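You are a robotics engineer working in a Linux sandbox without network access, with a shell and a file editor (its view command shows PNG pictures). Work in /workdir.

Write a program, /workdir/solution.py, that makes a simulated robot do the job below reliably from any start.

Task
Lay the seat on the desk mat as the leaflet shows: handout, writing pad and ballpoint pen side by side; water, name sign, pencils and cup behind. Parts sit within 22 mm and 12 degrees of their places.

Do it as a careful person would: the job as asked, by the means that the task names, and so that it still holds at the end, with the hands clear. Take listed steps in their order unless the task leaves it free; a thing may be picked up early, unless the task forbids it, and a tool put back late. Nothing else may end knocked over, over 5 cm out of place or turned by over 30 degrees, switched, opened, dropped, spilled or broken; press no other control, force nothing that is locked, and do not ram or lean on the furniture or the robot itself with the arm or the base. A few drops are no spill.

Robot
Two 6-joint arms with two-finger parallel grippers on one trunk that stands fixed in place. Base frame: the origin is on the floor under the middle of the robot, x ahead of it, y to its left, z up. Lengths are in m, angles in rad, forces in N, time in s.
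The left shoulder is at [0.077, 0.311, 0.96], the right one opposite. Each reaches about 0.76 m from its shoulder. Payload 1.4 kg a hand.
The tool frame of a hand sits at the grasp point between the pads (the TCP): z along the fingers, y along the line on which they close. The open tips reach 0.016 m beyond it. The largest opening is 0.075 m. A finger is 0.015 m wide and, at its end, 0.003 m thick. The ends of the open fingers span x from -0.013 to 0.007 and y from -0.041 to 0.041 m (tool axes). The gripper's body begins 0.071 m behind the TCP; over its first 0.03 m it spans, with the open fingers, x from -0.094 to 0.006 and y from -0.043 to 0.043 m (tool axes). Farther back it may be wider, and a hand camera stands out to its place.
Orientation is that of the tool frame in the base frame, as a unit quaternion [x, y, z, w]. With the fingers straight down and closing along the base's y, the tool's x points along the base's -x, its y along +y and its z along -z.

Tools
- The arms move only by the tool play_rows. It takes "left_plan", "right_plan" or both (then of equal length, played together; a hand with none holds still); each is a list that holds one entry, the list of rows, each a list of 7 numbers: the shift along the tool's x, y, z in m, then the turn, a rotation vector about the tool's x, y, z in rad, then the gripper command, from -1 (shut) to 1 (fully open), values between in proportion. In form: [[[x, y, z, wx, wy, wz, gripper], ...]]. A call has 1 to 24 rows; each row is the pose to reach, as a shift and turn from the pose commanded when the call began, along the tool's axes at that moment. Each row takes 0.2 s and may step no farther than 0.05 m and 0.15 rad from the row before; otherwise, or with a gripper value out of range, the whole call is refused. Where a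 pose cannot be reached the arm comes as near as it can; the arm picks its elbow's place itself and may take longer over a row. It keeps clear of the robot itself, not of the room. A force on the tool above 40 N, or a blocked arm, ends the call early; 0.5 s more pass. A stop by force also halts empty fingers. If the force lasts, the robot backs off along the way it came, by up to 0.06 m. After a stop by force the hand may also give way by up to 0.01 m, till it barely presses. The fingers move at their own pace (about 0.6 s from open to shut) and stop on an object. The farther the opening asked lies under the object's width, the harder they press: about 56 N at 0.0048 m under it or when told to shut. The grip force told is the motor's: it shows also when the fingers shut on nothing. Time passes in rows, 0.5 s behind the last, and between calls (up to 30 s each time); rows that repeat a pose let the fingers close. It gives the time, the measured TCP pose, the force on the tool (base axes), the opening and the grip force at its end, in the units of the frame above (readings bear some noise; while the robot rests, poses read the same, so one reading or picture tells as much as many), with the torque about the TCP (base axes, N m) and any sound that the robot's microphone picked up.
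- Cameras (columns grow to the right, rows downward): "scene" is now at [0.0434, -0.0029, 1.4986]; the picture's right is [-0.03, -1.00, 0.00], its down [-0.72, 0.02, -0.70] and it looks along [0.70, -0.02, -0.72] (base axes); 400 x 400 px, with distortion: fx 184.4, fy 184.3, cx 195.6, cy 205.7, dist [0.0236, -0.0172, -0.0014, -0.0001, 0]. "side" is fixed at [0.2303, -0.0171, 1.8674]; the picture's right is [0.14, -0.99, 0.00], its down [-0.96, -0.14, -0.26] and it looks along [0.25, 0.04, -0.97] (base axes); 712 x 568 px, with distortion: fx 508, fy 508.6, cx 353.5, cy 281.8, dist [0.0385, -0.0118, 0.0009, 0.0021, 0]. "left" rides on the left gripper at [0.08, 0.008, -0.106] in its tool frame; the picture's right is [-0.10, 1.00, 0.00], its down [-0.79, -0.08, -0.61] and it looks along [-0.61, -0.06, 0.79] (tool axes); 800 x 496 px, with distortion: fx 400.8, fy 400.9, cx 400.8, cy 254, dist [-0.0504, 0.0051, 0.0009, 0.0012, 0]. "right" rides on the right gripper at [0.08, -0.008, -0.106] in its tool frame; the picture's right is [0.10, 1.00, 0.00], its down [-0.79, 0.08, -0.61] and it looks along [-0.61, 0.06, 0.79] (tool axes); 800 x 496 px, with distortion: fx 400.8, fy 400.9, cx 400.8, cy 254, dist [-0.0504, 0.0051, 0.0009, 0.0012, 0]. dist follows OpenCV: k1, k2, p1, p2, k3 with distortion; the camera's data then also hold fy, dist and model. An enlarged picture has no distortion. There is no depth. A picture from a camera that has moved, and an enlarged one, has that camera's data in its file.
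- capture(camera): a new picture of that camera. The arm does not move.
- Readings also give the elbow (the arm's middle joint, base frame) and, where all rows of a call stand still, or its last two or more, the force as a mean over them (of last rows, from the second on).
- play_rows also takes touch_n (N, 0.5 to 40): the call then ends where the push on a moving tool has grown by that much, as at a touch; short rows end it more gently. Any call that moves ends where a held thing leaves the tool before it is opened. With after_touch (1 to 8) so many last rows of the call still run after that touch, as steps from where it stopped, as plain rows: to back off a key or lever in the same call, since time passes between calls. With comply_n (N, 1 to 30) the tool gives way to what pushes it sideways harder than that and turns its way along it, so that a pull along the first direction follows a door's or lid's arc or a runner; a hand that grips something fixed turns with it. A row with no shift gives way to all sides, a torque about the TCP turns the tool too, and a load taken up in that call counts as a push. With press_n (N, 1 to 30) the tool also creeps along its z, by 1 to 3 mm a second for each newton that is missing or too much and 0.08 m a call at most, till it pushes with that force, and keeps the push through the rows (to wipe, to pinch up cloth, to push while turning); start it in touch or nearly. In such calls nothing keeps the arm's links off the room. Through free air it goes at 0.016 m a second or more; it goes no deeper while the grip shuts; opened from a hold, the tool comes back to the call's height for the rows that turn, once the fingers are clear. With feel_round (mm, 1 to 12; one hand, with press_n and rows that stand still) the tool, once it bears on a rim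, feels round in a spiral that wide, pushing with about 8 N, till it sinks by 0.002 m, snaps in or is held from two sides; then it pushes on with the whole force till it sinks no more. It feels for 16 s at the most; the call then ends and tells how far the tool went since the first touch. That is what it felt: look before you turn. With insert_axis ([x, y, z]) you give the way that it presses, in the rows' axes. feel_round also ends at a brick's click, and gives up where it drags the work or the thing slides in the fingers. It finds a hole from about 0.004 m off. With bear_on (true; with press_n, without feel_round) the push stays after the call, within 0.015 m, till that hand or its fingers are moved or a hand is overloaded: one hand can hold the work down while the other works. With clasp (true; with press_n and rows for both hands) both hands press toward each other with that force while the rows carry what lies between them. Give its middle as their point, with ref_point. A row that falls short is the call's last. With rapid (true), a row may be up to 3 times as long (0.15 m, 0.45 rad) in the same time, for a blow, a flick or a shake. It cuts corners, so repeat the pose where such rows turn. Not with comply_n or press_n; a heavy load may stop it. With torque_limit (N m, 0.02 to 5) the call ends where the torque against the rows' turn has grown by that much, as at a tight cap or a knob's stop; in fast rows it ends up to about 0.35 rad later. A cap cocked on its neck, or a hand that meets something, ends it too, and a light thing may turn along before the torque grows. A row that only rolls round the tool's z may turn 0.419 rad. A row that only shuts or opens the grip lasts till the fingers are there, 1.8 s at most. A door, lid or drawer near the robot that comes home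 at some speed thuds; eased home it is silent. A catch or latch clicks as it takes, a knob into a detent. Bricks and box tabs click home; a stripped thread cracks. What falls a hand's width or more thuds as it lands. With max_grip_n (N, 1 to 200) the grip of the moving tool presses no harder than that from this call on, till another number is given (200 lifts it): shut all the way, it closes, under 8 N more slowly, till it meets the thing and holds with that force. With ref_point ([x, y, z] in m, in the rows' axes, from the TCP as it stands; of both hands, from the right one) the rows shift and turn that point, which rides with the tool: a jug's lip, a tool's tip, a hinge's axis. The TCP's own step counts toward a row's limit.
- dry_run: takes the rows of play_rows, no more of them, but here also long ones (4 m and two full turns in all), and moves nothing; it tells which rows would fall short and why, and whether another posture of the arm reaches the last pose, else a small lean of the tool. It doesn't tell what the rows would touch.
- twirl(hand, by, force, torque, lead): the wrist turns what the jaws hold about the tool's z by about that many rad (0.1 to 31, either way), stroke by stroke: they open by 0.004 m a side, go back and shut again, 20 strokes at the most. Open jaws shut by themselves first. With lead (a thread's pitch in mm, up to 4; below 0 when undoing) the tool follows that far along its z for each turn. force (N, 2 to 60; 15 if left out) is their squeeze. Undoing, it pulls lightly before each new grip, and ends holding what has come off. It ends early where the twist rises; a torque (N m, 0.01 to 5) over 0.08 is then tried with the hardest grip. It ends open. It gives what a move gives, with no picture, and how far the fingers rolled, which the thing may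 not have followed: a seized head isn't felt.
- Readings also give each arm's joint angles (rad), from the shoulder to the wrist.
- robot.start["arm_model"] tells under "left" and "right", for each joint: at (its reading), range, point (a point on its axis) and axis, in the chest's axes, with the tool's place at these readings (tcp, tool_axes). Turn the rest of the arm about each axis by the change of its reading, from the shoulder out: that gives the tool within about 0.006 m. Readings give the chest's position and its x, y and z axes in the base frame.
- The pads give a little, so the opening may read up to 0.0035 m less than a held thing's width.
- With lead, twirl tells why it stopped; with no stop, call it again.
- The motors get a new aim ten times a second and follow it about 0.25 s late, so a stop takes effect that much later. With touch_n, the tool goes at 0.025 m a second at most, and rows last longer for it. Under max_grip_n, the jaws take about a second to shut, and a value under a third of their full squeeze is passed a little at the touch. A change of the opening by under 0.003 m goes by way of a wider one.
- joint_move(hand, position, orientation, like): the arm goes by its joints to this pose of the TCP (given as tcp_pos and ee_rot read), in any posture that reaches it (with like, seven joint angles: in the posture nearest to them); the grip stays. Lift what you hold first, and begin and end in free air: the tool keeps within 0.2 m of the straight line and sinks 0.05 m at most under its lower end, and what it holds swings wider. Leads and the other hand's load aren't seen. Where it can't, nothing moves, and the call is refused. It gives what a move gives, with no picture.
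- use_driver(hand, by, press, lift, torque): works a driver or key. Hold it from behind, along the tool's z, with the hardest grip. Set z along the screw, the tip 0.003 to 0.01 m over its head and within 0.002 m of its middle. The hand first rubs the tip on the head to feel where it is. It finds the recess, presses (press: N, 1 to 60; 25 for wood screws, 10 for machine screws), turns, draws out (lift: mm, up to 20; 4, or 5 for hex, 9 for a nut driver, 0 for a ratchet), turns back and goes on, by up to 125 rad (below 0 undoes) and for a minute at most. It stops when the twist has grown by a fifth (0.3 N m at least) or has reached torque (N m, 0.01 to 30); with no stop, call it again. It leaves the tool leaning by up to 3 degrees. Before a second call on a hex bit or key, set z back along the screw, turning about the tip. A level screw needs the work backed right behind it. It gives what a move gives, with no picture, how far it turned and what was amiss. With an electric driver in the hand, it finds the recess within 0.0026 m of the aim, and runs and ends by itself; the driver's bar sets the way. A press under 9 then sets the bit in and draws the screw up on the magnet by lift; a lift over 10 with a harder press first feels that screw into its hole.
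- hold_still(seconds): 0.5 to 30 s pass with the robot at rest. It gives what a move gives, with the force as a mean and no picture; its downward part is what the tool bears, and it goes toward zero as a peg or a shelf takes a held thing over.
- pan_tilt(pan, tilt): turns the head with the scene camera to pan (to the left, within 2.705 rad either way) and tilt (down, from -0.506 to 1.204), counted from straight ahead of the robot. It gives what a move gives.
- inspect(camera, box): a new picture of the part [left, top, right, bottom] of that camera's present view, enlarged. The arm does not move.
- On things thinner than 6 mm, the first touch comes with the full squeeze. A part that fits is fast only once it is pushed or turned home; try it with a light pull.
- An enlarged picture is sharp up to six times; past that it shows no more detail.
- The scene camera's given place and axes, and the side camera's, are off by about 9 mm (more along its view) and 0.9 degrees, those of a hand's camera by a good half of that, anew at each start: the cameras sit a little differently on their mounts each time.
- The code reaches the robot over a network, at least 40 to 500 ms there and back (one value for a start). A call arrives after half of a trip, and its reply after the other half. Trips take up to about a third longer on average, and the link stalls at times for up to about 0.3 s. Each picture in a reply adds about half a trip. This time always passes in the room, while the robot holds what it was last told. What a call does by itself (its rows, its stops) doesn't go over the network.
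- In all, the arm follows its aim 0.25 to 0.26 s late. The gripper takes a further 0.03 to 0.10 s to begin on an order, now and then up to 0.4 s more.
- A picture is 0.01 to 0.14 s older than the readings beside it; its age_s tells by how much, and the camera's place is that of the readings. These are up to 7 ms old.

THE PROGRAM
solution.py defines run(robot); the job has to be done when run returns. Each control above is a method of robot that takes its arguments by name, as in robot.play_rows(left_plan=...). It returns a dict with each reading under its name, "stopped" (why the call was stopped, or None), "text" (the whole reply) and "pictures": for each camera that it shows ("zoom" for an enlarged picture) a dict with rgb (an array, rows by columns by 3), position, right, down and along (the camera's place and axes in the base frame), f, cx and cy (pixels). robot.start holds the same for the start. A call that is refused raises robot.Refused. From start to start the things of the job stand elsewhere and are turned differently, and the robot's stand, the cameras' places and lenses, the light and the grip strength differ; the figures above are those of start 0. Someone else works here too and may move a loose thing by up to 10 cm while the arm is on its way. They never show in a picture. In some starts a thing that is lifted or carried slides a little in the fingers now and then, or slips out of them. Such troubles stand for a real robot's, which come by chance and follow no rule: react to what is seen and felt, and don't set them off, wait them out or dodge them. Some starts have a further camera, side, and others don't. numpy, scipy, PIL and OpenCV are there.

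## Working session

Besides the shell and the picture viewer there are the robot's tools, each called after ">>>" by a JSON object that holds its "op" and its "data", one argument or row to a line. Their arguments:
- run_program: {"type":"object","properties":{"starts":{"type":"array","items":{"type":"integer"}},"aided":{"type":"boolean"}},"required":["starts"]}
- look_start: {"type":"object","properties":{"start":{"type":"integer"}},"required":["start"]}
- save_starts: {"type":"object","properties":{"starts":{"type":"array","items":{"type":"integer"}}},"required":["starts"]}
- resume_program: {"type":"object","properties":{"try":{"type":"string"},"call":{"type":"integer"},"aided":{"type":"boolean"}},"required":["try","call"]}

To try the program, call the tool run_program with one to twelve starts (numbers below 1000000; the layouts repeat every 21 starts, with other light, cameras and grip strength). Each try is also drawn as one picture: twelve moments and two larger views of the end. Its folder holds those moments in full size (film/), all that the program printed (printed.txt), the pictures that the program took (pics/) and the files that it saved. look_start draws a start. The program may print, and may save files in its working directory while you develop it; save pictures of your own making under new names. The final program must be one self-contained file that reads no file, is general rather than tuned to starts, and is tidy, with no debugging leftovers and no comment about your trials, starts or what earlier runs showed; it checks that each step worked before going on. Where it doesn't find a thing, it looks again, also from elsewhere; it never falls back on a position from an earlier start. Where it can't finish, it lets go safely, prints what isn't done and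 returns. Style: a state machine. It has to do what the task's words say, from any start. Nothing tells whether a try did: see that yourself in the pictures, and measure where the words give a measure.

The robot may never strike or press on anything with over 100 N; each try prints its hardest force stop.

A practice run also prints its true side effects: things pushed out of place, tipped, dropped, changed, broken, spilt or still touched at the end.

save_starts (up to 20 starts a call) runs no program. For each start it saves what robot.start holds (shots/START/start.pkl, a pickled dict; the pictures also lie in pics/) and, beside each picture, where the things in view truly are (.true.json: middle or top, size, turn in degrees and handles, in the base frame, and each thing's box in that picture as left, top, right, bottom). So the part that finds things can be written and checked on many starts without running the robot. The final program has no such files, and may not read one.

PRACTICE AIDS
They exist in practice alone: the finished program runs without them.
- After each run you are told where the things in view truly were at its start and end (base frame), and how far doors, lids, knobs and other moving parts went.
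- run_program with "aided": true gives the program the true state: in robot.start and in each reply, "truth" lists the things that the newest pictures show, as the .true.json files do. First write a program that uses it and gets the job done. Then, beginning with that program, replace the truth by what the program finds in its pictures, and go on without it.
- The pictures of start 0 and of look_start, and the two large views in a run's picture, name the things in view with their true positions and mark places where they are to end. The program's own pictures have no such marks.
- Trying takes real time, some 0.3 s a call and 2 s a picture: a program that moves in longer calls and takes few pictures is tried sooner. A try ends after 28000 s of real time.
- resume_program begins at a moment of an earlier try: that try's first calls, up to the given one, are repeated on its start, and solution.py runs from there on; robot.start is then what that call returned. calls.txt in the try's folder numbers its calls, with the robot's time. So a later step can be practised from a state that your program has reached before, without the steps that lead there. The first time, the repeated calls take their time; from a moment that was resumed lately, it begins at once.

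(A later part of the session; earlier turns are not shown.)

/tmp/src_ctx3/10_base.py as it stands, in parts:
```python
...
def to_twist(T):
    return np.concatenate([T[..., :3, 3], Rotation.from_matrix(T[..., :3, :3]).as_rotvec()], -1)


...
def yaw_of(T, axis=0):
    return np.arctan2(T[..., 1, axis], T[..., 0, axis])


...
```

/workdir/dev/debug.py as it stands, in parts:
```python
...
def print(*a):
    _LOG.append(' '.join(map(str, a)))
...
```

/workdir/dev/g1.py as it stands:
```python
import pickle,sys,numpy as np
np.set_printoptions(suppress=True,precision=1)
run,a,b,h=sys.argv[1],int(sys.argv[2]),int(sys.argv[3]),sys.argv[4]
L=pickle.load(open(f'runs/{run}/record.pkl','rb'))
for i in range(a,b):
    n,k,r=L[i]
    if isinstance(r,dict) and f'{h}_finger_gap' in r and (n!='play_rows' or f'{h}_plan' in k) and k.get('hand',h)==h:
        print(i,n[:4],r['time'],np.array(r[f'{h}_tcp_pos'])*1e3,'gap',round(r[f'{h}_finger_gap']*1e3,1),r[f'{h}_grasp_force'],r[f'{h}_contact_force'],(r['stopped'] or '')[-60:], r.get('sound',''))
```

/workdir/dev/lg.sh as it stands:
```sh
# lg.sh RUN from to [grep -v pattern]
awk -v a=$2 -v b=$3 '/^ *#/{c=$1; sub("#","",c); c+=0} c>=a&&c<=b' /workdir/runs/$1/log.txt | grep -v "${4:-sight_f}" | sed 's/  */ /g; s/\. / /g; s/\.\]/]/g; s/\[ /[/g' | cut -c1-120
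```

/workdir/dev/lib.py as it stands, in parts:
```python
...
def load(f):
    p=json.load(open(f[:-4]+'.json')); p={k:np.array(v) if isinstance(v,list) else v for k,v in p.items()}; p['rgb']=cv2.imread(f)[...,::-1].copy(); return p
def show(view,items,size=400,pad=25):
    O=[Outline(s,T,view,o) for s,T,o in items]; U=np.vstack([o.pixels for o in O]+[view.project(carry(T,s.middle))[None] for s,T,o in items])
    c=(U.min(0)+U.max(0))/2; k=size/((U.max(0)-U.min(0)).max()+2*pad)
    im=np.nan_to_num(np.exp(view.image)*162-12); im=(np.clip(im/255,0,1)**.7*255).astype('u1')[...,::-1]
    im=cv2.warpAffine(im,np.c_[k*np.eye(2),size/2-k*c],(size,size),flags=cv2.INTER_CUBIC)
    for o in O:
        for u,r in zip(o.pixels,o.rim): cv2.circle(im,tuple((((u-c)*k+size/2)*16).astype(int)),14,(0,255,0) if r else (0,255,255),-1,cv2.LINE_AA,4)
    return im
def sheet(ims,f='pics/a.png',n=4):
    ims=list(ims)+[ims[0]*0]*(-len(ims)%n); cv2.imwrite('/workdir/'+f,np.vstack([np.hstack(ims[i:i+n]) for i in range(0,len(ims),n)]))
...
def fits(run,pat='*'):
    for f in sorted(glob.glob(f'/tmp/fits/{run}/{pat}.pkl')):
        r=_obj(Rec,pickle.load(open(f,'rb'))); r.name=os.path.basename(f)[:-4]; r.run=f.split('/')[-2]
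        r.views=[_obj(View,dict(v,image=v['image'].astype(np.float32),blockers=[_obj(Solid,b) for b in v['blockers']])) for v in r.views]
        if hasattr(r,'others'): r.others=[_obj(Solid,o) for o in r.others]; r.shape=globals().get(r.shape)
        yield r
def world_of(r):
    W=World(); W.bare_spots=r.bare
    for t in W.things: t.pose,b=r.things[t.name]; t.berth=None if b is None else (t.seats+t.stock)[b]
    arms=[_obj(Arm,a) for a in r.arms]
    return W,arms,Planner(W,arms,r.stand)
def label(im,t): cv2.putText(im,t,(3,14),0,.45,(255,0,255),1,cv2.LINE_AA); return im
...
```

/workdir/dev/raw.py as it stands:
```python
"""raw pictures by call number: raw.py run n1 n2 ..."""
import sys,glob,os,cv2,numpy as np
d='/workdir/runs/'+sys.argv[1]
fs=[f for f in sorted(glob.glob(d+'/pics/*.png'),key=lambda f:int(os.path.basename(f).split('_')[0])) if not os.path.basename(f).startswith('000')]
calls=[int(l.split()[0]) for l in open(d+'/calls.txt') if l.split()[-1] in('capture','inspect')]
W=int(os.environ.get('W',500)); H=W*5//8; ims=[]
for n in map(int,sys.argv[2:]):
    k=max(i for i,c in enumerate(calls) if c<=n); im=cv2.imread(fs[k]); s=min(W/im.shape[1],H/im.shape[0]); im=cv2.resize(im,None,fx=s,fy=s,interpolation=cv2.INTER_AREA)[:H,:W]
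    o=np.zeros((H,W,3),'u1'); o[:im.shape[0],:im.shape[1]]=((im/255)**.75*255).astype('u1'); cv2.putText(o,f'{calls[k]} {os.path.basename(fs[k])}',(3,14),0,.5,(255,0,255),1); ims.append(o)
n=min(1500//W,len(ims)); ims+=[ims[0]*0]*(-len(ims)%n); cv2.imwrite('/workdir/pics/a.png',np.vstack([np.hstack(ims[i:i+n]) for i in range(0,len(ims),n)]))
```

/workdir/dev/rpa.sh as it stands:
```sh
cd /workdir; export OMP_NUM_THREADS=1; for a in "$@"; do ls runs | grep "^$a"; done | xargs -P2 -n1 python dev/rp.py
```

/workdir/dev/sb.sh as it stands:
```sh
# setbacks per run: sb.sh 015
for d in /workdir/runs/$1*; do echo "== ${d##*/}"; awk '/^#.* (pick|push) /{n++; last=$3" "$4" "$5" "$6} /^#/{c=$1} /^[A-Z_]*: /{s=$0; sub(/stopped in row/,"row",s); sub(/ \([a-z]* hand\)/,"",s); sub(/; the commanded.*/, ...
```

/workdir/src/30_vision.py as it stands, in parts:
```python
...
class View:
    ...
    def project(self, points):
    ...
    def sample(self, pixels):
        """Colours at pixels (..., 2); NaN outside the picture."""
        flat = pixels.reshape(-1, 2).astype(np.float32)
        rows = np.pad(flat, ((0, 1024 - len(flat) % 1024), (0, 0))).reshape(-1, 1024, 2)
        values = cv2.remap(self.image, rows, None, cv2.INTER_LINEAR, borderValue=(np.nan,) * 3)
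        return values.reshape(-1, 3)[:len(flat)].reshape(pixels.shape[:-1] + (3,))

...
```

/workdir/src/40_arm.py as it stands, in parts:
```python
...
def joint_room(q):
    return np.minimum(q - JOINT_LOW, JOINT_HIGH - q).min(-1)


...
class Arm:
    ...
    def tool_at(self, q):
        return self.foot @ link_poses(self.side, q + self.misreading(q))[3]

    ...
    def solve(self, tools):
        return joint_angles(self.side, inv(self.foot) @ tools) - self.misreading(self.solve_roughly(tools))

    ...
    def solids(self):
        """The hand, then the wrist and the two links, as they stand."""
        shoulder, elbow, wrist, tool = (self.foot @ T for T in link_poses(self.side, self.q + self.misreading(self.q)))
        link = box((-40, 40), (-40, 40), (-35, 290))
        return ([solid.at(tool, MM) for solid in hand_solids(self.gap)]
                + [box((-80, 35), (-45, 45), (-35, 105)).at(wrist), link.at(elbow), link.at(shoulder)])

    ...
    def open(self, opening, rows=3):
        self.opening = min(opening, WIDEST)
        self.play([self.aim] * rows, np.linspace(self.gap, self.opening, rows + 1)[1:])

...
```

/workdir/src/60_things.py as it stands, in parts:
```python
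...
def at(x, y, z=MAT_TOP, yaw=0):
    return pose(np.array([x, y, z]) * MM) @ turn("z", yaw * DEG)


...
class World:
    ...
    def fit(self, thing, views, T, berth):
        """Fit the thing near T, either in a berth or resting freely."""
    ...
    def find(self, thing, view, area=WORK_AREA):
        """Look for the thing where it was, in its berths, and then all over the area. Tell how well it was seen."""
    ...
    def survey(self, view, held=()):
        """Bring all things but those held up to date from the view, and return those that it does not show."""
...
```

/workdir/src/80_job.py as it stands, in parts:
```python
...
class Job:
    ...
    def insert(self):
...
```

>>> {"op": "run_program", "data": {
  "starts": [88,91,95,96,97,98,99,100,101,102,103,86]
}}

```text
start 88: the program ran to its end; ended at 748 s after 505 calls; force stops 0; side effects: none; picture: runs/016_start88/film.png
truly, at the start (base frame, m): handout booklet middle [0.34, -0.328, 0.832], turned 87.0 degrees; blank writing pad middle [0.337, -0.375, 0.832], turned 96.0 degrees; ballpoint pen middle [0.491, 0.269, 0.77], turned 91.0 degrees; sign foot middle [0.457, 0.325, 0.761], turned -11.0 degrees; name plate middle [0.335, -0.42, 0.798], turned -3.0 degrees; sealed water bottle middle [0.506, -0.324, 0.818], turned -15.0 degrees; pencil block middle [0.341, -0.579, 0.767], turned 25.0 degrees; pencil middle [0.24, -0.475, 0.831], turned -93.0 degrees; pencil middle [0.276, -0.477, 0.831], turned -93.0 degrees; cup holder middle [0.55, -0.009, 0.771], turned 97.0 degrees; guest cup middle [0.328, 0.233, 0.793], turned 171.0 degrees; paper sorter middle [0.336, -0.41, 0.771], turned -93.0 degrees; serving board middle [0.412, 0.227, 0.758], turned -89.0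 degrees; desk mat middle [0.405, -0.075, 0.751], turned -90.0 degrees; chart handout middle [0.635, -0.436, 0.75], its own corners [[0.481, -0.339, 0.75], [0.492, -0.549, 0.75], [0.789, -0.533, 0.75], [0.778, -0.323, 0.75]], 100% lying open; chart handout middle [0.638, -0.443, 0.751], its own corners [[0.492, -0.334, 0.751], [0.487, -0.544, 0.751], [0.784, -0.552, 0.751], [0.789, -0.342, 0.751]], 100% lying open
truly, at the end (base frame, m): handout booklet middle [0.366, 0.038, 0.755], turned -90.0 degrees; blank writing pad middle [0.365, -0.135, 0.756], turned -90.0 degrees; ballpoint pen middle [0.364, -0.248, 0.76], turned 90.0 degrees; sign foot middle [0.527, -0.016, 0.764], turned -90.0 degrees; name plate middle [0.527, -0.017, 0.801], turned 90.0 degrees; sealed water bottle middle [0.522, 0.094, 0.82], turned 31.0 degrees; pencil block middle [0.525, -0.145, 0.77], turned -89.0 degrees; pencil middle [0.524, -0.159, 0.832], turned -89.0 degrees; pencil middle [0.524, -0.13, 0.832], turned -120.0 degrees; cup holder middle [0.523, -0.237, 0.771], turned -87.0 degrees; guest cup middle [0.523, -0.223, 0.795], turned 115.0 degrees; paper sorter middle [0.336, -0.41, 0.771], turned -93.0 degrees
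truly, parts that move: head chair seat turns from 0 (shut) to 90 (open) degrees: 0 at the start, 0 to 0 on the way, 0 at the end
1 setbacks; The seat is laid.

start 91: the program ran to its end; ended at 775 s after 556 calls; force stops 0; side effects: none; picture: runs/016_start91/film.png
truly, at the start (base frame, m): handout booklet middle [0.387, -0.186, 0.832], turned 99.0 degrees; blank writing pad middle [0.386, -0.231, 0.832], turned 98.0 degrees; ballpoint pen middle [0.534, 0.421, 0.77], turned 90.0 degrees; sign foot middle [0.57, 0.327, 0.766], turned 81.0 degrees; name plate middle [0.385, -0.276, 0.798], turned -1.0 degrees; sealed water bottle middle [0.548, -0.461, 0.776], turned -151.0 degrees; pencil block middle [0.652, -0.146, 0.767], turned 158.0 degrees; pencil middle [0.292, -0.335, 0.831], turned -91.0 degrees; pencil middle [0.328, -0.335, 0.831], turned -91.0 degrees; cup holder middle [0.487, 0.15, 0.771], turned 126.0 degrees; guest cup middle [0.313, 0.398, 0.793], turned -86.0 degrees; paper sorter middle [0.385, -0.266, 0.771], turned -91.0 degrees; serving board middle [0.455, 0.38, 0.758], turned -90.0 degrees; desk mat middle [0.455, 0.075, 0.751], turned -90.0 degrees
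truly, at the end (base frame, m): handout booklet middle [0.418, 0.188, 0.755], turned -90.0 degrees; blank writing pad middle [0.418, 0.014, 0.756], turned -90.0 degrees; ballpoint pen middle [0.416, -0.1, 0.76], turned 90.0 degrees; sign foot middle [0.573, 0.13, 0.764], turned -90.0 degrees; name plate middle [0.573, 0.13, 0.801], turned 89.0 degrees; sealed water bottle middle [0.575, 0.253, 0.82], turned 132.0 degrees; pencil block middle [0.575, 0.005, 0.77], turned -90.0 degrees; pencil middle [0.575, -0.009, 0.832], turned -43.0 degrees; pencil middle [0.575, 0.018, 0.832], turned -90.0 degrees; cup holder middle [0.572, -0.079, 0.771], turned -90.0 degrees; guest cup middle [0.57, -0.068, 0.795], turned -40.0 degrees; serving board middle [0.455, 0.38, 0.758], turned -90.0 degrees; paper sorter middle [0.385, -0.265, 0.771], turned -91.0 degrees
truly, parts that move: head chair seat turns from 0 (shut) to 90 (open) degrees: 0 at the start, 0 to 0 on the way, 0 at the end
1 setbacks; The seat is laid.

start 95: the program ran to its end; ended at 949 s after 578 calls; force stops 0; side effects: none; picture: runs/016_start95/film.png
truly, at the start (base frame, m): handout booklet middle [0.448, -0.185, 0.832], turned 96.0 degrees; blank writing pad middle [0.448, -0.23, 0.832], turned 99.0 degrees; ballpoint pen middle [0.584, 0.421, 0.77], turned 90.0 degrees; sign foot middle [0.553, 0.336, 0.766], turned -105.0 degrees; name plate middle [0.448, -0.275, 0.798], turned 0.0 degrees; sealed water bottle middle [0.541, -0.46, 0.817], turned -68.0 degrees; pencil block middle [0.632, -0.122, 0.77], turned 44.0 degrees; pencil middle [0.356, -0.335, 0.831], turned -90.0 degrees; pencil middle [0.392, -0.335, 0.831], turned -90.0 degrees; cup holder middle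 [0.539, 0.091, 0.771], turned 148.0 degrees; guest cup middle [0.456, 0.403, 0.793], turned 66.0 degrees; paper sorter middle [0.448, -0.265, 0.771], turned -90.0 degrees; serving board middle [0.505, 0.38, 0.758], turned -90.0 degrees
truly, at the end (base frame, m): handout booklet middle [0.466, 0.183, 0.755], turned -90.0 degrees; blank writing pad middle [0.467, 0.014, 0.756], turned -90.0 degrees; ballpoint pen middle [0.462, -0.096, 0.76], turned 90.0 degrees; sign foot middle [0.62, 0.131, 0.764], turned 94.0 degrees; name plate middle [0.619, 0.138, 0.801], turned 95.0 degrees; sealed water bottle middle [0.616, 0.253, 0.82], turned 7.0 degrees; pencil block middle [0.625, 0.004, 0.77], turned -90.0 degrees; pencil middle [0.624, 0.018, 0.832], turned 0.0 degrees; pencil middle [0.625, -0.01, 0.832], turned 15.0 degrees; cup holder middle [0.626, -0.084, 0.771], turned -92.0 degrees; guest cup middle [0.627, -0.07, 0.795], turned 96.0 degrees
truly, parts that move: head chair seat turns from 0 (shut) to 90 (open) degrees: 0 at the start, 0 to 0 on the way, 0 at the end
1 setbacks; The seat is laid.

start 96: the program ran to its end; ended at 1156 s after 673 calls; force stops 0; side effects: none; picture: runs/016_start96/film.png
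truly, at the start (base frame, m): handout booklet middle [0.398, -0.185, 0.832], turned 96.0 degrees; blank writing pad middle [0.398, -0.23, 0.832], turned 99.0 degrees; ballpoint pen middle [0.534, 0.421, 0.77], turned 90.0 degrees; sign foot middle [0.582, 0.274, 0.765], turned 103.0 degrees; name plate middle [0.398, -0.275, 0.798], turned 0.0 degrees; sealed water bottle middle [0.328, -0.43, 0.817], turned 58.0 degrees; pencil block middle [0.387, -0.15, 0.769], turned -1.0 degrees; pencil middle [0.306, -0.335, 0.831], turned -90.0 degrees; pencil middle [0.342, -0.335, 0.831], turned -90.0 degrees; cup holder middle [0.296, 0.246, 0.771], turned 161.0 degrees; guest cup middle [0.4, 0.394, 0.793], turned 139.0 degrees; paper sorter middle [0.398, -0.265, 0.771], turned -90.0 degrees; serving board middle [0.455, 0.38, 0.758], turned -90.0 degrees
truly, at the end (base frame, m): handout booklet middle [0.418, 0.189, 0.755], turned -90.0 degrees; blank writing pad middle [0.417, 0.013, 0.756], turned -91.0 degrees; ballpoint pen middle [0.417, -0.094, 0.76], turned 90.0 degrees; sign foot middle [0.568, 0.129, 0.764], turned 86.0 degrees; name plate middle [0.565, 0.127, 0.801], turned 86.0 degrees; sealed water bottle middle [0.573, 0.249, 0.82], turned 88.0 degrees; pencil block middle [0.575, 0.004, 0.77], turned -89.0 degrees; pencil middle [0.575, -0.01, 0.832], turned -44.0 degrees; pencil middle [0.574, 0.018, 0.832], turned -30.0 degrees; cup holder middle [0.575, -0.087, 0.771], turned -90.0 degrees; guest cup middle [0.575, -0.075, 0.795], turned 154.0 degrees; serving board middle [0.455, 0.38, 0.758], turned -90.0 degrees
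truly, parts that move: head chair seat turns from 0 (shut) to 90 (open) degrees: 0 at the start, 0 to 0 on the way, 0 at the end
1 setbacks; The seat is laid.

start 97: the program ran to its end; ended at 909 s after 574 calls; force stops 0; side effects: none; picture: runs/016_start97/film.png
truly, at the start (base frame, m): handout booklet middle [0.398, -0.285, 0.832], turned 96.0 degrees; blank writing pad middle [0.398, -0.33, 0.832], turned 99.0 degrees; ballpoint pen middle [0.535, 0.348, 0.77], turned 98.0 degrees; sign foot middle [0.43, 0.071, 0.764], turned -106.0 degrees; name plate middle [0.398, -0.375, 0.798], turned 0.0 degrees; sealed water bottle middle [0.495, -0.507, 0.817], turned 180.0 degrees; pencil block middle [0.571, -0.23, 0.77], turned 48.0 degrees; pencil middle [0.306, -0.435, 0.831], turned -90.0 degrees; pencil middle [0.342, -0.435, 0.831], turned -90.0 degrees; cup holder middle [0.599, 0.092, 0.771], turned -65.0 degrees; guest cup middle [0.339, 0.278, 0.793], turned -82.0 degrees; paper sorter middle [0.398, -0.365, 0.771], turned -90.0 degrees; serving board middle [0.463, 0.296, 0.758], turned -82.0 degrees; desk mat middle [0.455, -0.025, 0.751], turned -90.0 degrees; chart handout middle [0.685, -0.386, 0.75], its own corners [[0.531, -0.289, 0.75], [0.542, -0.499, 0.75], [0.839, -0.483, 0.75], [0.828, -0.273, 0.75]], 100% lying open; chart handout middle [0.688, -0.393, 0.751], its own corners [[0.542, -0.284, 0.751], [0.537, -0.494, 0.751], [0.834, -0.502, 0.751], [0.839, -0.292, 0.751]], 100% lying open
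truly, at the end (base frame, m): handout booklet middle [0.416, 0.087, 0.755], turned -91.0 degrees; blank writing pad middle [0.416, -0.086, 0.756], turned -90.0 degrees; ballpoint pen middle [0.414, -0.198, 0.76], turned 90.0 degrees; sign foot middle [0.57, 0.027, 0.764], turned -93.0 degrees; name plate middle [0.57, 0.026, 0.801], turned 87.0 degrees; sealed water bottle middle [0.567, 0.145, 0.82], turned -91.0 degrees; pencil block middle [0.571, -0.097, 0.77], turned 89.0 degrees; pencil middle [0.57, -0.082, 0.832], turned -149.0 degrees; pencil middle [0.57, -0.11, 0.832], turned 14.0 degrees; cup holder middle [0.573, -0.186, 0.771], turned -90.0 degrees; guest cup middle [0.572, -0.171, 0.795], turned -112.0 degrees; paper sorter middle [0.398, -0.365, 0.771], turned -90.0 degrees
truly, parts that move: head chair seat turns from 0 (shut) to 90 (open) degrees: 0 at the start, 0 to 0 on the way, 0 at the end
1 setbacks; The seat is laid.

start 98: the program ran to its end; ended at 1216 s after 816 calls; force stops 0; side effects: seat cup is still touched; picture: runs/016_start98/film.png
truly, at the start (base frame, m): handout booklet middle [0.453, -0.241, 0.832], turned 98.0 degrees; blank writing pad middle [0.455, -0.286, 0.832], turned 101.0 degrees; ballpoint pen middle [0.584, 0.371, 0.77], turned 90.0 degrees; sign foot middle [0.636, 0.284, 0.766], turned 76.0 degrees; name plate middle [0.457, -0.331, 0.798], turned 2.0 degrees; sealed water bottle middle [0.501, -0.148, 0.82], turned -142.0 degrees; pencil block middle [0.634, -0.199, 0.769], turned -76.0 degrees; pencil middle [0.367, -0.394, 0.831], turned -88.0 degrees; pencil middle [0.403, -0.393, 0.831], turned -88.0 degrees; cup holder middle [0.427, 0.222, 0.771], turned 172.0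 degrees; guest cup middle [0.414, 0.318, 0.793], turned -84.0 degrees; paper sorter middle [0.456, -0.321, 0.771], turned -88.0 degrees; serving board middle [0.505, 0.33, 0.758], turned -90.0 degrees
truly, at the end (base frame, m): handout booklet middle [0.46, 0.138, 0.755], turned -91.0 degrees; blank writing pad middle [0.466, -0.026, 0.756], turned -92.0 degrees; ballpoint pen middle [0.464, -0.151, 0.76], turned 90.0 degrees; sign foot middle [0.636, 0.068, 0.764], turned -90.0 degrees; name plate middle [0.635, 0.067, 0.801], turned 90.0 degrees; sealed water bottle middle [0.618, 0.197, 0.82], turned -127.0 degrees; pencil block middle [0.618, -0.048, 0.77], turned -93.0 degrees; pencil middle [0.62, -0.035, 0.832], turned -137.0 degrees; pencil middle [0.618, -0.063, 0.832], turned 26.0 degrees; cup holder middle [0.624, -0.138, 0.771], turned -90.0 degrees; guest cup middle [0.134, -0.543, 0.981], turned 139.0 degrees
truly, parts that move: head chair seat turns from 0 (shut) to 90 (open) degrees: 0 at the start, 0 to 0 on the way, 0 at the end
1 setbacks; Not done: cup.

start 99: the program ran to its end; ended at 870 s after 598 calls; force stops 0; side effects: none; picture: runs/016_start99/film.png
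truly, at the start (base frame, m): handout booklet middle [0.341, -0.307, 0.832], turned 103.0 degrees; blank writing pad middle [0.345, -0.352, 0.832], turned 102.0 degrees; ballpoint pen middle [0.51, 0.346, 0.77], turned 89.0 degrees; sign foot middle [0.297, 0.129, 0.764], turned 59.0 degrees; name plate middle [0.348, -0.397, 0.798], turned 5.0 degrees; sealed water bottle middle [0.444, -0.156, 0.82], turned -161.0 degrees; pencil block middle [0.248, -0.16, 0.77], turned 9.0 degrees; pencil middle [0.262, -0.465, 0.831], turned -85.0 degrees; pencil middle [0.298, -0.462, 0.831], turned -85.0 degrees; cup holder middle [0.445, 0.236, 0.772], turned 36.0 degrees; guest cup middle [0.305, 0.308, 0.793], turned -91.0 degrees; desk mat middle [0.405, -0.025, 0.751], turned -90.0 degrees; paper sorter middle [0.347, -0.387, 0.771], turned -85.0 degrees; serving board middle [0.43, 0.306, 0.758], turned -91.0 degrees
truly, at the end (base frame, m): handout booklet middle [0.366, 0.088, 0.755], turned -91.0 degrees; blank writing pad middle [0.365, -0.088, 0.756], turned -91.0 degrees; ballpoint pen middle [0.361, -0.198, 0.76], turned 90.0 degrees; sign foot middle [0.524, 0.027, 0.764], turned 90.0 degrees; name plate middle [0.523, 0.024, 0.801], turned 90.0 degrees; sealed water bottle middle [0.519, 0.144, 0.82], turned -117.0 degrees; pencil block middle [0.527, -0.094, 0.77], turned -91.0 degrees; pencil middle [0.522, -0.106, 0.832], turned -93.0 degrees; pencil middle [0.527, -0.08, 0.832], turned -16.0 degrees; cup holder middle [0.523, -0.188, 0.771], turned -89.0 degrees; guest cup middle [0.523, -0.173, 0.795], turned -149.0 degrees; paper sorter middle [0.347, -0.387, 0.771], turned -85.0 degrees
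truly, parts that move: head chair seat turns from 0 (shut) to 90 (open) degrees: 0 at the start, 0 to 0 on the way, 0 at the end
0 setbacks; The seat is laid.

start 100: the program ran to its end; ended at 831 s after 609 calls; force stops 0; side effects: none; picture: runs/016_start100/film.png
truly, at the start (base frame, m): handout booklet middle [0.391, -0.302, 0.832], turned 96.0 degrees; blank writing pad middle [0.391, -0.347, 0.832], turned 98.0 degrees; ballpoint pen middle [0.55, 0.346, 0.77], turned 87.0 degrees; sign foot middle [0.482, 0.123, 0.764], turned 39.0 degrees; name plate middle [0.39, -0.392, 0.798], turned -1.0 degrees; sealed water bottle middle [0.579, -0.115, 0.82], turned -82.0 degrees; pencil block middle [0.399, -0.565, 0.767], turned -36.0 degrees; pencil middle [0.298, -0.451, 0.831], turned -91.0 degrees; pencil middle [0.334, -0.452, 0.831], turned -91.0 degrees; cup holder middle [0.617, 0.159, 0.772], turned -147.0 degrees; guest cup middle [0.354, 0.302, 0.793], turned -146.0 degrees; paper sorter middle [0.39, -0.382, 0.771], turned -91.0 degrees; serving board middle [0.469, 0.309, 0.758], turned -93.0 degrees; desk mat middle [0.455, -0.025, 0.751], turned -90.0 degrees
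truly, at the end (base frame, m): handout booklet middle [0.415, 0.089, 0.755], turned -90.0 degrees; blank writing pad middle [0.417, -0.086, 0.756], turned -90.0 degrees; ballpoint pen middle [0.413, -0.2, 0.76], turned 89.0 degrees; sign foot middle [0.571, 0.033, 0.764], turned -92.0 degrees; name plate middle [0.571, 0.032, 0.801], turned 88.0 degrees; sealed water bottle middle [0.57, 0.152, 0.82], turned -51.0 degrees; pencil block middle [0.571, -0.094, 0.77], turned -94.0 degrees; pencil middle [0.572, -0.079, 0.832], turned -91.0 degrees; pencil middle [0.571, -0.108, 0.832], turned 41.0 degrees; cup holder middle [0.572, -0.186, 0.771], turned -91.0 degrees; guest cup middle [0.571, -0.172, 0.795], turned 167.0 degrees; paper sorter middle [0.389, -0.382, 0.771], turned -91.0 degrees
truly, parts that move: head chair seat turns from 0 (shut) to 90 (open) degrees: 0 at the start, 0 to 0 on the way, 0 at the end
3 setbacks; The seat is laid.

start 101: the program ran to its end; ended at 945 s after 521 calls; force stops 0; side effects: none; picture: runs/016_start101/film.png
truly, at the start (base frame, m): handout booklet middle [0.448, -0.235, 0.832], turned 96.0 degrees; blank writing pad middle [0.448, -0.28, 0.832], turned 99.0 degrees; ballpoint pen middle [0.578, 0.376, 0.77], turned 93.0 degrees; sign foot middle [0.497, 0.168, 0.764], turned -155.0 degrees; name plate middle [0.448, -0.325, 0.798], turned 0.0 degrees; sealed water bottle middle [0.54, -0.195, 0.819], turned 109.0 degrees; pencil block middle [0.621, -0.356, 0.77], turned -63.0 degrees; pencil middle [0.356, -0.385, 0.831], turned -90.0 degrees; pencil middle [0.392, -0.385, 0.831], turned -90.0 degrees; cup holder middle [0.654, 0.174, 0.771], turned -121.0 degrees; guest cup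 middle [0.363, 0.335, 0.793], turned -46.0 degrees; serving board middle [0.501, 0.331, 0.758], turned -87.0 degrees; paper sorter middle [0.448, -0.315, 0.771], turned -90.0 degrees
truly, at the end (base frame, m): handout booklet middle [0.468, 0.139, 0.755], turned -90.0 degrees; blank writing pad middle [0.468, -0.035, 0.756], turned -91.0 degrees; ballpoint pen middle [0.464, -0.151, 0.76], turned 89.0 degrees; sign foot middle [0.628, 0.083, 0.764], turned 90.0 degrees; name plate middle [0.628, 0.088, 0.801], turned 90.0 degrees; sealed water bottle middle [0.619, 0.203, 0.82], turned 139.0 degrees; pencil block middle [0.619, -0.047, 0.77], turned -90.0 degrees; pencil middle [0.62, -0.033, 0.832], turned -91.0 degrees; pencil middle [0.619, -0.062, 0.832], turned -60.0 degrees; cup holder middle [0.627, -0.134, 0.771], turned -88.0 degrees; guest cup middle [0.626, -0.119, 0.795], turned -103.0 degrees
truly, parts that move: head chair seat turns from 0 (shut) to 90 (open) degrees: 0 at the start, 0 to 0 on the way, 0 at the end
0 setbacks; The seat is laid.

start 102: the program ran to its end; ended at 852 s after 580 calls; force stops 0; side effects: none; picture: runs/016_start102/film.png
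truly, at the start (base frame, m): handout booklet middle [0.461, -0.259, 0.832], turned 89.0 degrees; blank writing pad middle [0.455, -0.303, 0.832], turned 91.0 degrees; ballpoint pen middle [0.602, 0.387, 0.77], turned 90.0 degrees; sign foot middle [0.611, 0.181, 0.764], turned -159.0 degrees; name plate middle [0.449, -0.348, 0.798], turned -8.0 degrees; sealed water bottle middle [0.594, -0.093, 0.82], turned -121.0 degrees; pencil block middle [0.541, -0.164, 0.77], turned -169.0 degrees; pencil middle [0.35, -0.395, 0.831], turned -98.0 degrees; pencil middle [0.386, -0.4, 0.831], turned -98.0 degrees; cup holder middle [0.492, 0.157, 0.771], turned 78.0 degrees; guest cup middle [0.398, 0.344, 0.793], turned -90.0 degrees; paper sorter middle [0.451, -0.338, 0.771], turned -98.0 degrees; serving board middle [0.523, 0.345, 0.758], turned -90.0 degrees
truly, at the end (base frame, m): handout booklet middle [0.466, 0.139, 0.755], turned -90.0 degrees; blank writing pad middle [0.468, -0.034, 0.756], turned -90.0 degrees; ballpoint pen middle [0.465, -0.137, 0.76], turned 94.0 degrees; sign foot middle [0.627, 0.082, 0.764], turned 90.0 degrees; name plate middle [0.625, 0.085, 0.801], turned 90.0 degrees; sealed water bottle middle [0.622, 0.201, 0.82], turned -106.0 degrees; pencil block middle [0.62, -0.048, 0.77], turned 91.0 degrees; pencil middle [0.62, -0.033, 0.832], turned -1.0 degrees; pencil middle [0.619, -0.061, 0.832], turned -58.0 degrees; cup holder middle [0.625, -0.135, 0.771], turned -90.0 degrees; guest cup middle [0.624, -0.121, 0.795], turned -123.0 degrees
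truly, parts that move: head chair seat turns from 0 (shut) to 90 (open) degrees: 0 at the start, 0 to 0 on the way, 0 at the end
1 setbacks; The seat is laid.

start 103: the program ran to its end; ended at 958 s after 532 calls; force stops 0; side effects: none; picture: runs/016_start103/film.png
truly, at the start (base frame, m): handout booklet middle [0.398, -0.285, 0.832], turned 96.0 degrees; blank writing pad middle [0.398, -0.33, 0.832], turned 99.0 degrees; ballpoint pen middle [0.522, 0.351, 0.77], turned 98.0 degrees; sign foot middle [0.371, 0.086, 0.764], turned -19.0 degrees; name plate middle [0.398, -0.375, 0.798], turned 0.0 degrees; sealed water bottle middle [0.47, -0.517, 0.817], turned -163.0 degrees; pencil block middle [0.613, -0.214, 0.77], turned 156.0 degrees; pencil middle [0.306, -0.435, 0.831], turned -90.0 degrees; pencil middle [0.342, -0.435, 0.831], turned -90.0 degrees; cup holder middle [0.514, 0.18, 0.771], turned 97.0 degrees; guest cup middle [0.364, 0.301, 0.793], turned -17.0 degrees; desk mat middle [0.455, -0.025, 0.751], turned -90.0 degrees; paper sorter middle [0.398, -0.365, 0.771], turned -90.0 degrees; serving board middle [0.449, 0.299, 0.758], turned -82.0 degrees
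truly, at the end (base frame, m): handout booklet middle [0.417, 0.089, 0.755], turned -90.0 degrees; blank writing pad middle [0.418, -0.086, 0.756], turned -90.0 degrees; ballpoint pen middle [0.415, -0.202, 0.76], turned 90.0 degrees; sign foot middle [0.575, 0.028, 0.764], turned 87.0 degrees; name plate middle [0.572, 0.029, 0.801], turned 87.0 degrees; sealed water bottle middle [0.568, 0.146, 0.82], turned -117.0 degrees; pencil block middle [0.575, -0.096, 0.77], turned -89.0 degrees; pencil middle [0.576, -0.11, 0.832], turned 74.0 degrees; pencil middle [0.576, -0.082, 0.832], turned 30.0 degrees; cup holder middle [0.569, -0.19, 0.771], turned -87.0 degrees; guest cup middle [0.568, -0.175, 0.795], turned -98.0 degrees; paper sorter middle [0.398, -0.365, 0.771], turned -90.0 degrees
truly, parts that move: head chair seat turns from 0 (shut) to 90 (open) degrees: 0 at the start, 0 to 0 on the way, 0 at the end
1 setbacks; The seat is laid.

start 86: the program ran to its end; ended at 1089 s after 564 calls; force stops 0; side effects: none; picture: runs/016_start86/film.png
truly, at the start (base frame, m): handout booklet middle [0.501, -0.286, 0.832], turned 90.0 degrees; blank writing pad middle [0.496, -0.331, 0.832], turned 93.0 degrees; ballpoint pen middle [0.636, 0.334, 0.77], turned 96.0 degrees; sign foot middle [0.52, 0.037, 0.764], turned 95.0 degrees; name plate middle [0.492, -0.376, 0.798], turned -6.0 degrees; sealed water bottle middle [0.703, -0.262, 0.818], turned -118.0 degrees; pencil block middle [0.384, -0.164, 0.769], turned 107.0 degrees; pencil middle [0.394, -0.425, 0.831], turned -96.0 degrees; pencil middle [0.429, -0.429, 0.831], turned -96.0 degrees; cup holder middle [0.618, 0.014, 0.771], turned 114.0 degrees; guest cup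 middle [0.416, 0.293, 0.793], turned 130.0 degrees; paper sorter middle [0.493, -0.366, 0.771], turned -96.0 degrees; serving board middle [0.561, 0.285, 0.758], turned -84.0 degrees
truly, at the end (base frame, m): handout booklet middle [0.519, 0.089, 0.755], turned -90.0 degrees; blank writing pad middle [0.518, -0.087, 0.756], turned -90.0 degrees; ballpoint pen middle [0.52, -0.195, 0.76], turned 90.0 degrees; sign foot middle [0.678, 0.029, 0.764], turned 89.0 degrees; name plate middle [0.675, 0.036, 0.801], turned 89.0 degrees; sealed water bottle middle [0.675, 0.153, 0.82], turned -73.0 degrees; pencil block middle [0.669, -0.098, 0.77], turned 90.0 degrees; pencil middle [0.674, -0.108, 0.832], turned -27.0 degrees; pencil middle [0.669, -0.085, 0.832], turned -118.0 degrees; cup holder middle [0.663, -0.189, 0.771], turned -89.0 degrees; guest cup middle [0.663, -0.176, 0.795], turned 90.0 degrees
truly, parts that move: head chair seat turns from 0 (shut) to 90 (open) degrees: 0 at the start, 0 to 0 on the way, 0 at the end
1 setbacks; The seat is laid.
```

```bash
cd /workdir; sh dev/sb.sh 016 | cut -c1-150 | tr '\n' ' ' | sed 's/==/\n/g'; echo; sh dev/lg.sh 016_start98 640 816 'lag\|sight\|fit_held' | head -40
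```

```text
 016_start100  1 #107 n1 pick sign foot left | CARRY: the left : row 10: the held thing left the tool  1 #317 n9 pick bottle left h-45t60>h-15t60 | PICK: the left : row 5: the held thing left the tool  1 #380 n11 pick pencil block right | CARRY: the pencil block has turned in the fingers 
 016_start101 
 016_start102  1 #452 n13 pick second pencil right | PICK: the right arm cannot go straight there 
 016_start103  1 #451 n13 pick cup holder right | PICK: the cup holder is no longer where it was 
 016_start86  1 #425 n13 pick second pencil right | PICK: the right arm cannot go straight there 
 016_start88  1 #423 n12 pick cup holder right | PICK: the cup holder is no longer where it was 
 016_start91  1 #348 n10 pick pencil block right | PICK: the pencil block is no longer where it was 
 016_start95  1 #488 n14 pick cup holder right | PICK: the cup holder is no longer where it was 
 016_start96  1 #96 n1 pick cup holder right | PICK: the fingers missed the cup holder 
 016_start97  1 #445 n12 pick second pencil right | PICK: the right arm cannot go straight there 
 016_start98  1 #760 n25 pick cup right h-15t45>h44t45 | PICK: the right : row 1: the held thing left the tool 
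 016_start99 
#643 t950 carry gap 57.3
#645 t958 insert 
#681 t1001 choose off [6 3 2] True
#681 t1001 pick cup right h44t46>h-15t40 ASIDE [126 -143 8]>[-20 -510 0]
#690 t1020 carry gap 59.4
#693 t1025 set_down 
#708 t1034 choose off [-6 5 -0] False
#708 t1034 pick cup holder right h73t50>h30t50 PLACE [119 -147 3]>[117 -150 3]
#716 t1052 carry gap 67.0
#719 t1057 set_down 
#734 t1067 choose off [-5 5 0] False
#734 t1067 pick cup holder right h15t40>h60t40 PLACE [121 -148 3]>[117 -150 3]
#742 t1086 carry gap 66.7
#745 t1090 set_down 
#760 t1101 choose off [2 1 -0] False
#760 t1101 pick cup right h-15t45>h44t45 PLACE [-26 -505 -0]>[119 -149 6]
PICK: the right arm was stopped: stopped in row 1 (right hand): the held thing left the tool; the commanded pose is now 
#768 t1116 recover 
#784 t1125 choose unseen:cup off [-145 -357 -6] False
#784 t1125 search cup
```

```bash
cd /workdir && sh dev/lg.sh 016_start98 500 682 'sight\|set_down\|carry\|lag pick' | cut -c1-100 | tail -32; sh dev/lg.sh 016_start98 760 770 xx | cut -c1-100; python dev/g1.py 016_start98 763 775 right; W=500 python dev/raw.py 016_start98 763 790 800
```

```text
#513 t753 pick first pencil right h-88t55>h28t55 PLACE [-110 -418 8]>[114 -87 9]
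#523 t778 insert 
 #534 fit_held PENCIL 70/52/54 0 1 2 0 0 1
 #534 fit_held PENCIL 100/80/51 -4 -1 0 0 -2 0
 #543 fit_held PENCIL 99/79/53 0 -1 0 0 0 0
 #543 fit_held PENCIL 100/79/53 0 -1 0 0 0 0
 lag enter -0.4 0.6 0.0
 lag enter -0.8 0.2 -1.2
#561 t826 choose off [0 0 -0] True
#561 t826 pick second pencil right h32t55>h-17t55 PLACE [-145 -419 8]>[114 -59 9]
#571 t852 insert 
 #581 fit_held PENCIL 97/77/49 -1 2 -3 -1 1 0
 #581 fit_held PENCIL 99/80/48 -2 3 -4 0 0 0
 #590 fit_held PENCIL 96/81/48 -1 0 -2 0 0 0
 #590 fit_held PENCIL 97/82/48 -1 1 -2 0 0 0
 lag enter -0.0 0.1 3.0
 lag enter -0.1 -0.2 0.0
#607 t896 choose off [-0 -1 -0] True
#607 t896 pick cup holder right h-9t43>h60t40 PLACE [-49 -565 0]>[117 -150 3]
 #618 fit_held HOLDER 89/83/91 1 0 0 0 2 0
 #618 fit_held HOLDER 88/85/92 0 0 0 0 2 0
#633 t928 choose off [1 3 -0] False
#633 t928 pick cup right h60t62>h14t66 PLACE [-120 289 5]>[120 -146 6]
#645 t958 insert 
 #655 fit_held CUP 55/77/74 2 -1 0 0 -2 0
 #655 fit_held CUP 69/84/72 4 -2 -1 -1 2 2
 #664 fit_held CUP 66/78/62 0 -1 0 0 0 0
 #664 fit_held CUP 66/78/62 0 -2 0 0 0 0
 lag enter -0.5 0.6 0.4
 lag enter 1.0 0.5 2.1
#681 t1001 choose off [6 3 2] True
#681 t1001 pick cup right h44t46>h-15t40 ASIDE [126 -143 8]>[-20 -510 0]
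#760 t1101 choose off [2 1 -0] False
#760 t1101 pick cup right h-15t45>h44t45 PLACE [-26 -505 -0]>[119 -149 6]
 #763 sight CUP 100/85/87 -2 6 -1 0 0 0
PICK: the right arm was stopped: stopped in row 1 (right hand): the held thing left the tool; the co
#768 t1116 recover 
763 play 1110.3 [ 468.9 -475.1  840.3] gap 74.5 0.1 [-2.7, 1.7, 0.6]  
764 play 1112.0 [ 476.1 -478.2  823.7] gap 74.5 0.1 [-1.7, 0.3, 1.5]  
765 play 1113.6 [ 478.  -478.3  825. ] gap 61.5 3.0 [-0.4, -0.4, 0.8]  
766 play 1115.2 [ 478.5 -478.1  824.8] gap 58.6 18.7 [-3.6, 1.0, 1.0]  
767 play 1116.0 [ 478.9 -478.3  825.6] gap 60.0 0.1 [2.3, -0.5, -0.6] ng left the tool; the commanded pose is now the measured one 
768 hold 1117.1 [ 478.9 -478.6  825.3] gap 57.6 4.0 [-1.0, 0.4, 1.6]  
769 hold 1118.2 [ 478.9 -478.6  825.3] gap 57.6 4.1 [0.1, -0.1, 1.7]  
771 play 1121.0 [ 477.5 -478.9  873.9] gap 57.6 4.9 [1.4, -0.4, -2.2]  
772 join 1121.9 [ 478.2 -479.   874.9] gap 57.6 4.1 [0.0, 0.4, -1.4]  
773 play 1124.7 [ 145.7 -554.  1021.2] gap 57.6 4.8 [-0.7, 1.9, -3.2]  
```

View /workdir/pics/a.png

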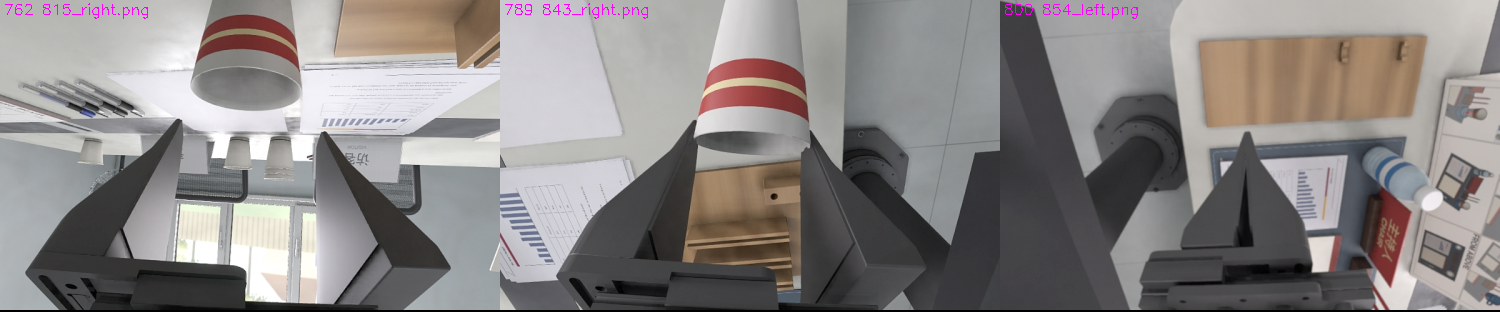

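```bash
cd /workdir && (sh dev/rpa.sh 016_start98 016_start100 016_start96 016_start102 > /tmp/r.txt 2>&1); cat /tmp/r.txt; cat dev/g2.py; python dev/g2.py 016_start98 'cup holder' | tail -12; sh dev/lg.sh 016_start102 443 475 | cut -c1-100;  sh dev/lg.sh 016_start96 88 125 | cut -c1-100; python dev/g1.py 016_start96 92 97 right; sh dev/lg.sh 016_start100 368 402 | cut -c1-100
```

```text
016_start100 610 of 610 same
016_start98 817 of 817 same
016_start96 674 of 674 same
016_start102 581 of 581 same
from lib import *
for r in fits(sys.argv[1],'*survey'):
    print(r.name,*[f"{n[:8]} {None if r.things[n][0] is None else (to_twist(r.things[n][0])*[1e3,1e3,1e3,57,57,57]).round(0).astype(int)} {r.things[n][1]}" for n in sys.argv[2:]])
0433_058_survey cup hold [ -50 -565    0    0    0 -161] None
0461_062_survey cup hold [ -50 -565    0    0    0 -161] None
0487_066_survey cup hold [ -49 -565    0    4   -1 -159] None
0513_070_survey cup hold [ -49 -565    0    5   -2 -158] None
0561_084_survey cup hold [ -49 -565    0    4   -1 -158] None
0607_098_survey cup hold [ -49 -565    0    5   -1 -158] None
0633_102_survey cup hold [ 117 -150    3    0    0  -90] None
0681_116_survey cup hold [ 120 -146    3    6   -3  -90] None
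0708_124_survey cup hold [ 115 -147    3   -3    6  -44] None
0734_128_survey cup hold [ 117 -150    3    0    0  -90] None
0760_132_survey cup hold [ 117 -150    3    0    0  -90] None
0784_134_survey cup hold [ 119 -149    3    0    0  -90] None
#452 t661 choose off [-0 1 -0] True
#452 t661 pick second pencil right h29t58>h60t55 PLACE [-119 -425 8]>[116 -87 9]
 #455 sight PENCIL 92/50/39 8 -13 1 0 0 0
PICK: the right arm cannot go straight there
#455 t675 recover 
#473 t685 choose off [-235 -336 -1] True
#473 t685 pick second pencil right h22t55>h60t55 PLACE [-120 -423 8]>[116 -87 9]
#96 t164 pick cup holder right h40t40>h0t40 ASIDE [-145 166 3]>[10 -600 0]
 #100 sight HOLDER 78/74/100 -1 0 0 0 0 0
PICK: the fingers missed the cup holder
#103 t192 recover 
#122 t206 choose off [-162 761 3] False
#122 t206 pick cup holder right h42t35>h0t35 ASIDE [-146 168 3]>[40 -600 0]
96 play 180.9 [ 526.3 -218.   973.4] gap 75.0 0.1 [-1.0, -0.2, -0.3]  
#372 t516 choose off [-5 0 -0] False
#372 t516 pick pencil block right h-37t0>h-45t0 ASIDE [-56 -541 -0]>[-110 -600 0]
 #375 sight BLOCK 100/90/100 -5 1 0 0 0 -1
#380 t538 carry gap 29.4
 #383 fit_held BLOCK 62/61/80 -1 0 -2 0 -2 0
 #383 fit_held BLOCK 61/76/80 -6 0 13 0 -5 0
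 #383 fit_held BLOCK 84/81/82 0 0 16 0 -1 0
CARRY: the pencil block has turned in the fingers
#383 t541 recover 
#400 t547 redirect 
#400 t547 carry gap 29.4
```

```bash
cd /workdir && python dev/g1.py 016_start96 97 104 right; python dev/g1.py 016_start96 124 130 right; cat > /tmp/v.py <<'E'
import sys; sys.path.insert(0,'dev')
from lib import *
ims=[]
for pat in ('0633*survey','0681*survey','0734*survey','0760*survey'):
  for r in fits('016_start98',pat):
    W,arms,P=world_of(r); W.survey(r.views[0]); h=W.parts[9]
    ims.append(label(show(r.views[0],[(h.shape,h.pose,W.solids(h))],300),r.name+' %.0f'%np.degrees(yaw_of(h.pose))))
r=list(fits('016_start100','0383*'))[-1]; ims.append(label(show(r.views[0],[(r.shape,r.pose,r.others)],300,60),r.name))
sheet(ims,n=5)
r=list(fits('016_start102','0455*'))[0]; W,arms,P=world_of(r); a=arms[1]; print(a.aim,a.q,joint_room(a.aim),a.solve(a.tool_at(a.aim)))
E
python /tmp/v.py
```

```text
97 play 184.8 [276.1 244.  850.6] gap 75.0 0.0 [-2.8, -10.5, 0.3]  
98 hold 186.1 [276.4 244.1 851.1] gap 75.0 0.0 [-1.4, -4.4, 0.2]  
100 play 188.4 [280.2 245.2 840.7] gap 75.0 0.0 [-1.9, -4.0, -0.1]  
101 play 189.8 [280.3 245.2 840.8] gap 75.0 0.1 [-0.5, -3.9, 0.5]  
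102 play 191.5 [269.3 238.2 866.6] gap 75.0 0.0 [0.4, 0.6, -1.1]  
103 hold 192.8 [269.3 238.3 866.8] gap 75.0 0.1 [1.1, 2.6, -0.1]  
124 hold 227.8 [281.  241.4 850.9] gap 75.0 0.2 [-1.2, -0.9, 1.9]  
126 play 230.7 [291.7 251.4 823. ] gap 75.0 0.1 [-4.5, -11.2, 1.0]  
127 play 232.5 [297.3 256.8 807.2] gap 75.0 0.2 [-2.1, -6.1, 0.7]  
128 play 234.4 [297.1 257.1 806.9] gap 66.9 14.3 [-1.0, -5.4, 0.2]  
129 play 235.7 [297.2 257.1 806.9] gap 66.9 14.8 [-3.5, -4.4, 0.8]  
[-0.63  0.01  2.57 -0.12  0.91 -0.83] [-0.63  0.    2.56 -0.12  0.92 -0.82] 0.28462965936748086 [-0.63  0.01  2.57 -0.12  0.91 -0.83]
```

View /workdir/pics/a.png

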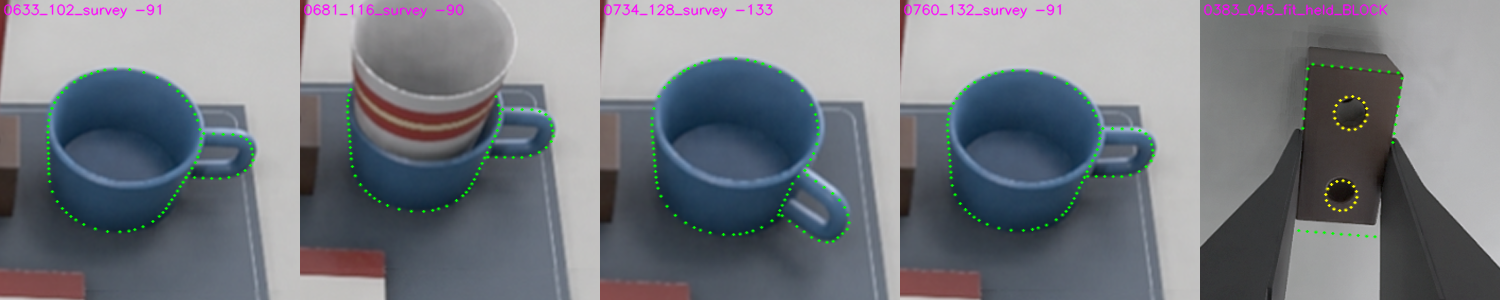

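```bash
cd /workdir && cat > /tmp/v.py <<'E'
import sys; sys.path.insert(0,'dev')
from lib import *
L=pickle.load(open('runs/016_start96/record.pkl','rb')); print(L[100][2]['text'][:330])
for f in sorted(glob.glob('runs/01[456]*/record.pkl')):
    L=pickle.load(open(f,'rb')); x=[(i,[l for l in r['text'].split('\n') if 'short' in l][0][:110]) for i,(n,k,r) in enumerate(L) if isinstance(r,dict) and 'short' in r.get('text','')]
    if x: print(f[5:17],len(x),x[:2])
for r in fits('016_start98','0708*survey'):
    W,arms,P=world_of(r); h=W.parts[9]; v=r.views[0]; W.find(W.parts[10],v); print(to_twist(h.pose)*57)
    for yaw in (-130,-90,-44,0):
        f=W.fit(h,[v],at(120,-146,3,yaw),None); print(yaw,(to_twist(f.pose)*[1e3,1e3,1e3,57,57,57]).round(),'%.2f %.2f %.2f'%(f.edges,f.colour,f.seen))
    for p in ((.09,-.146,.02),(.12,-.195,.036),(.05,-.19,.003),(.14,-.11,.003)):
        c=v.sample(v.project(np.array([p])))[0]; print(p,np.array([c.mean(),c[0]-c[1],c[2]-c[1]]))
E
python /tmp/v.py; for r in 102 86 97; do grep -B3 'cannot go' runs/016_start$r/log.txt | cut -c1-110; done
```

```text
time: 188.4
left_tcp_pos: [0.1434, 0.5552, 1.0206]
left_ee_rot: [-0.581, 0.801, 0.085, 0.118]
left_contact_force: [0.2, 1.0, 0.7]
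left_ft_torque: [0.0, 0.01, 0.02]
left_finger_gap: 0.0002
left_grasp_force: 40.9
left_joint angles: [-1.257, -0.105, 0.0, 1.754, 1.201, 1.567, -0.002]
left_elbow: [0.0619, 0.2947, 1.224]
right_tcp_pos
016_start96/ 1 [(100, "right hand out of reach, approached as far as the arm can: row 4 (row 4: the arm would meet the robot's body; ")]
[  6.56  -8.37   0.18  -2.66   6.42 -44.09]
-130 [ 119. -147.    3.    0.    0. -121.] 0.75 0.72 1.00
-90 [ 120. -146.    3.    6.   -3.  -91.] 0.95 0.76 1.00
-44 [ 119. -147.    3.    0.    0.  -47.] 0.78 0.81 1.00
0 [ 119. -147.    3.    0.   -0.   -1.] 0.82 0.82 1.00
(0.09, -0.146, 0.02) [-1.33 -0.49  0.37]
(0.12, -0.195, 0.036) [ 0.04 -0.15  0.2 ]
(0.05, -0.19, 0.003) [-0.55 -0.1   0.13]
(0.14, -0.11, 0.003) [-0.77 -0.08  0.13]
#452 t661 choose  off [-0.  1. -0.] True
#452 t661 pick second pencil right h29t58>h60t55 PLACE [-119. -425.    8.]>[116. -87.   9.]
  #455 sight PENCIL 92/50/39 8 -13 1 0 0 0
PICK: the right arm cannot go straight there
#425 t824 choose  off [1. 1. 0.] True
#425 t824 pick second pencil right h-59t66>h-14t61 PLACE [-126. -405.    8.]>[115. -58.   9.]
  #428 sight PENCIL 95/94/68 -3 -12 -3 0 0 0
PICK: the right arm cannot go straight there
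#445 t709 choose  off [ 1.  0. -0.] True
#445 t709 pick second pencil right h29t53>h-30t55 PLACE [-149. -411.    8.]>[117. -58.   9.]
  #448 sight PENCIL 100/90/57 -2 4 1 0 0 0
PICK: the right arm cannot go straight there
```

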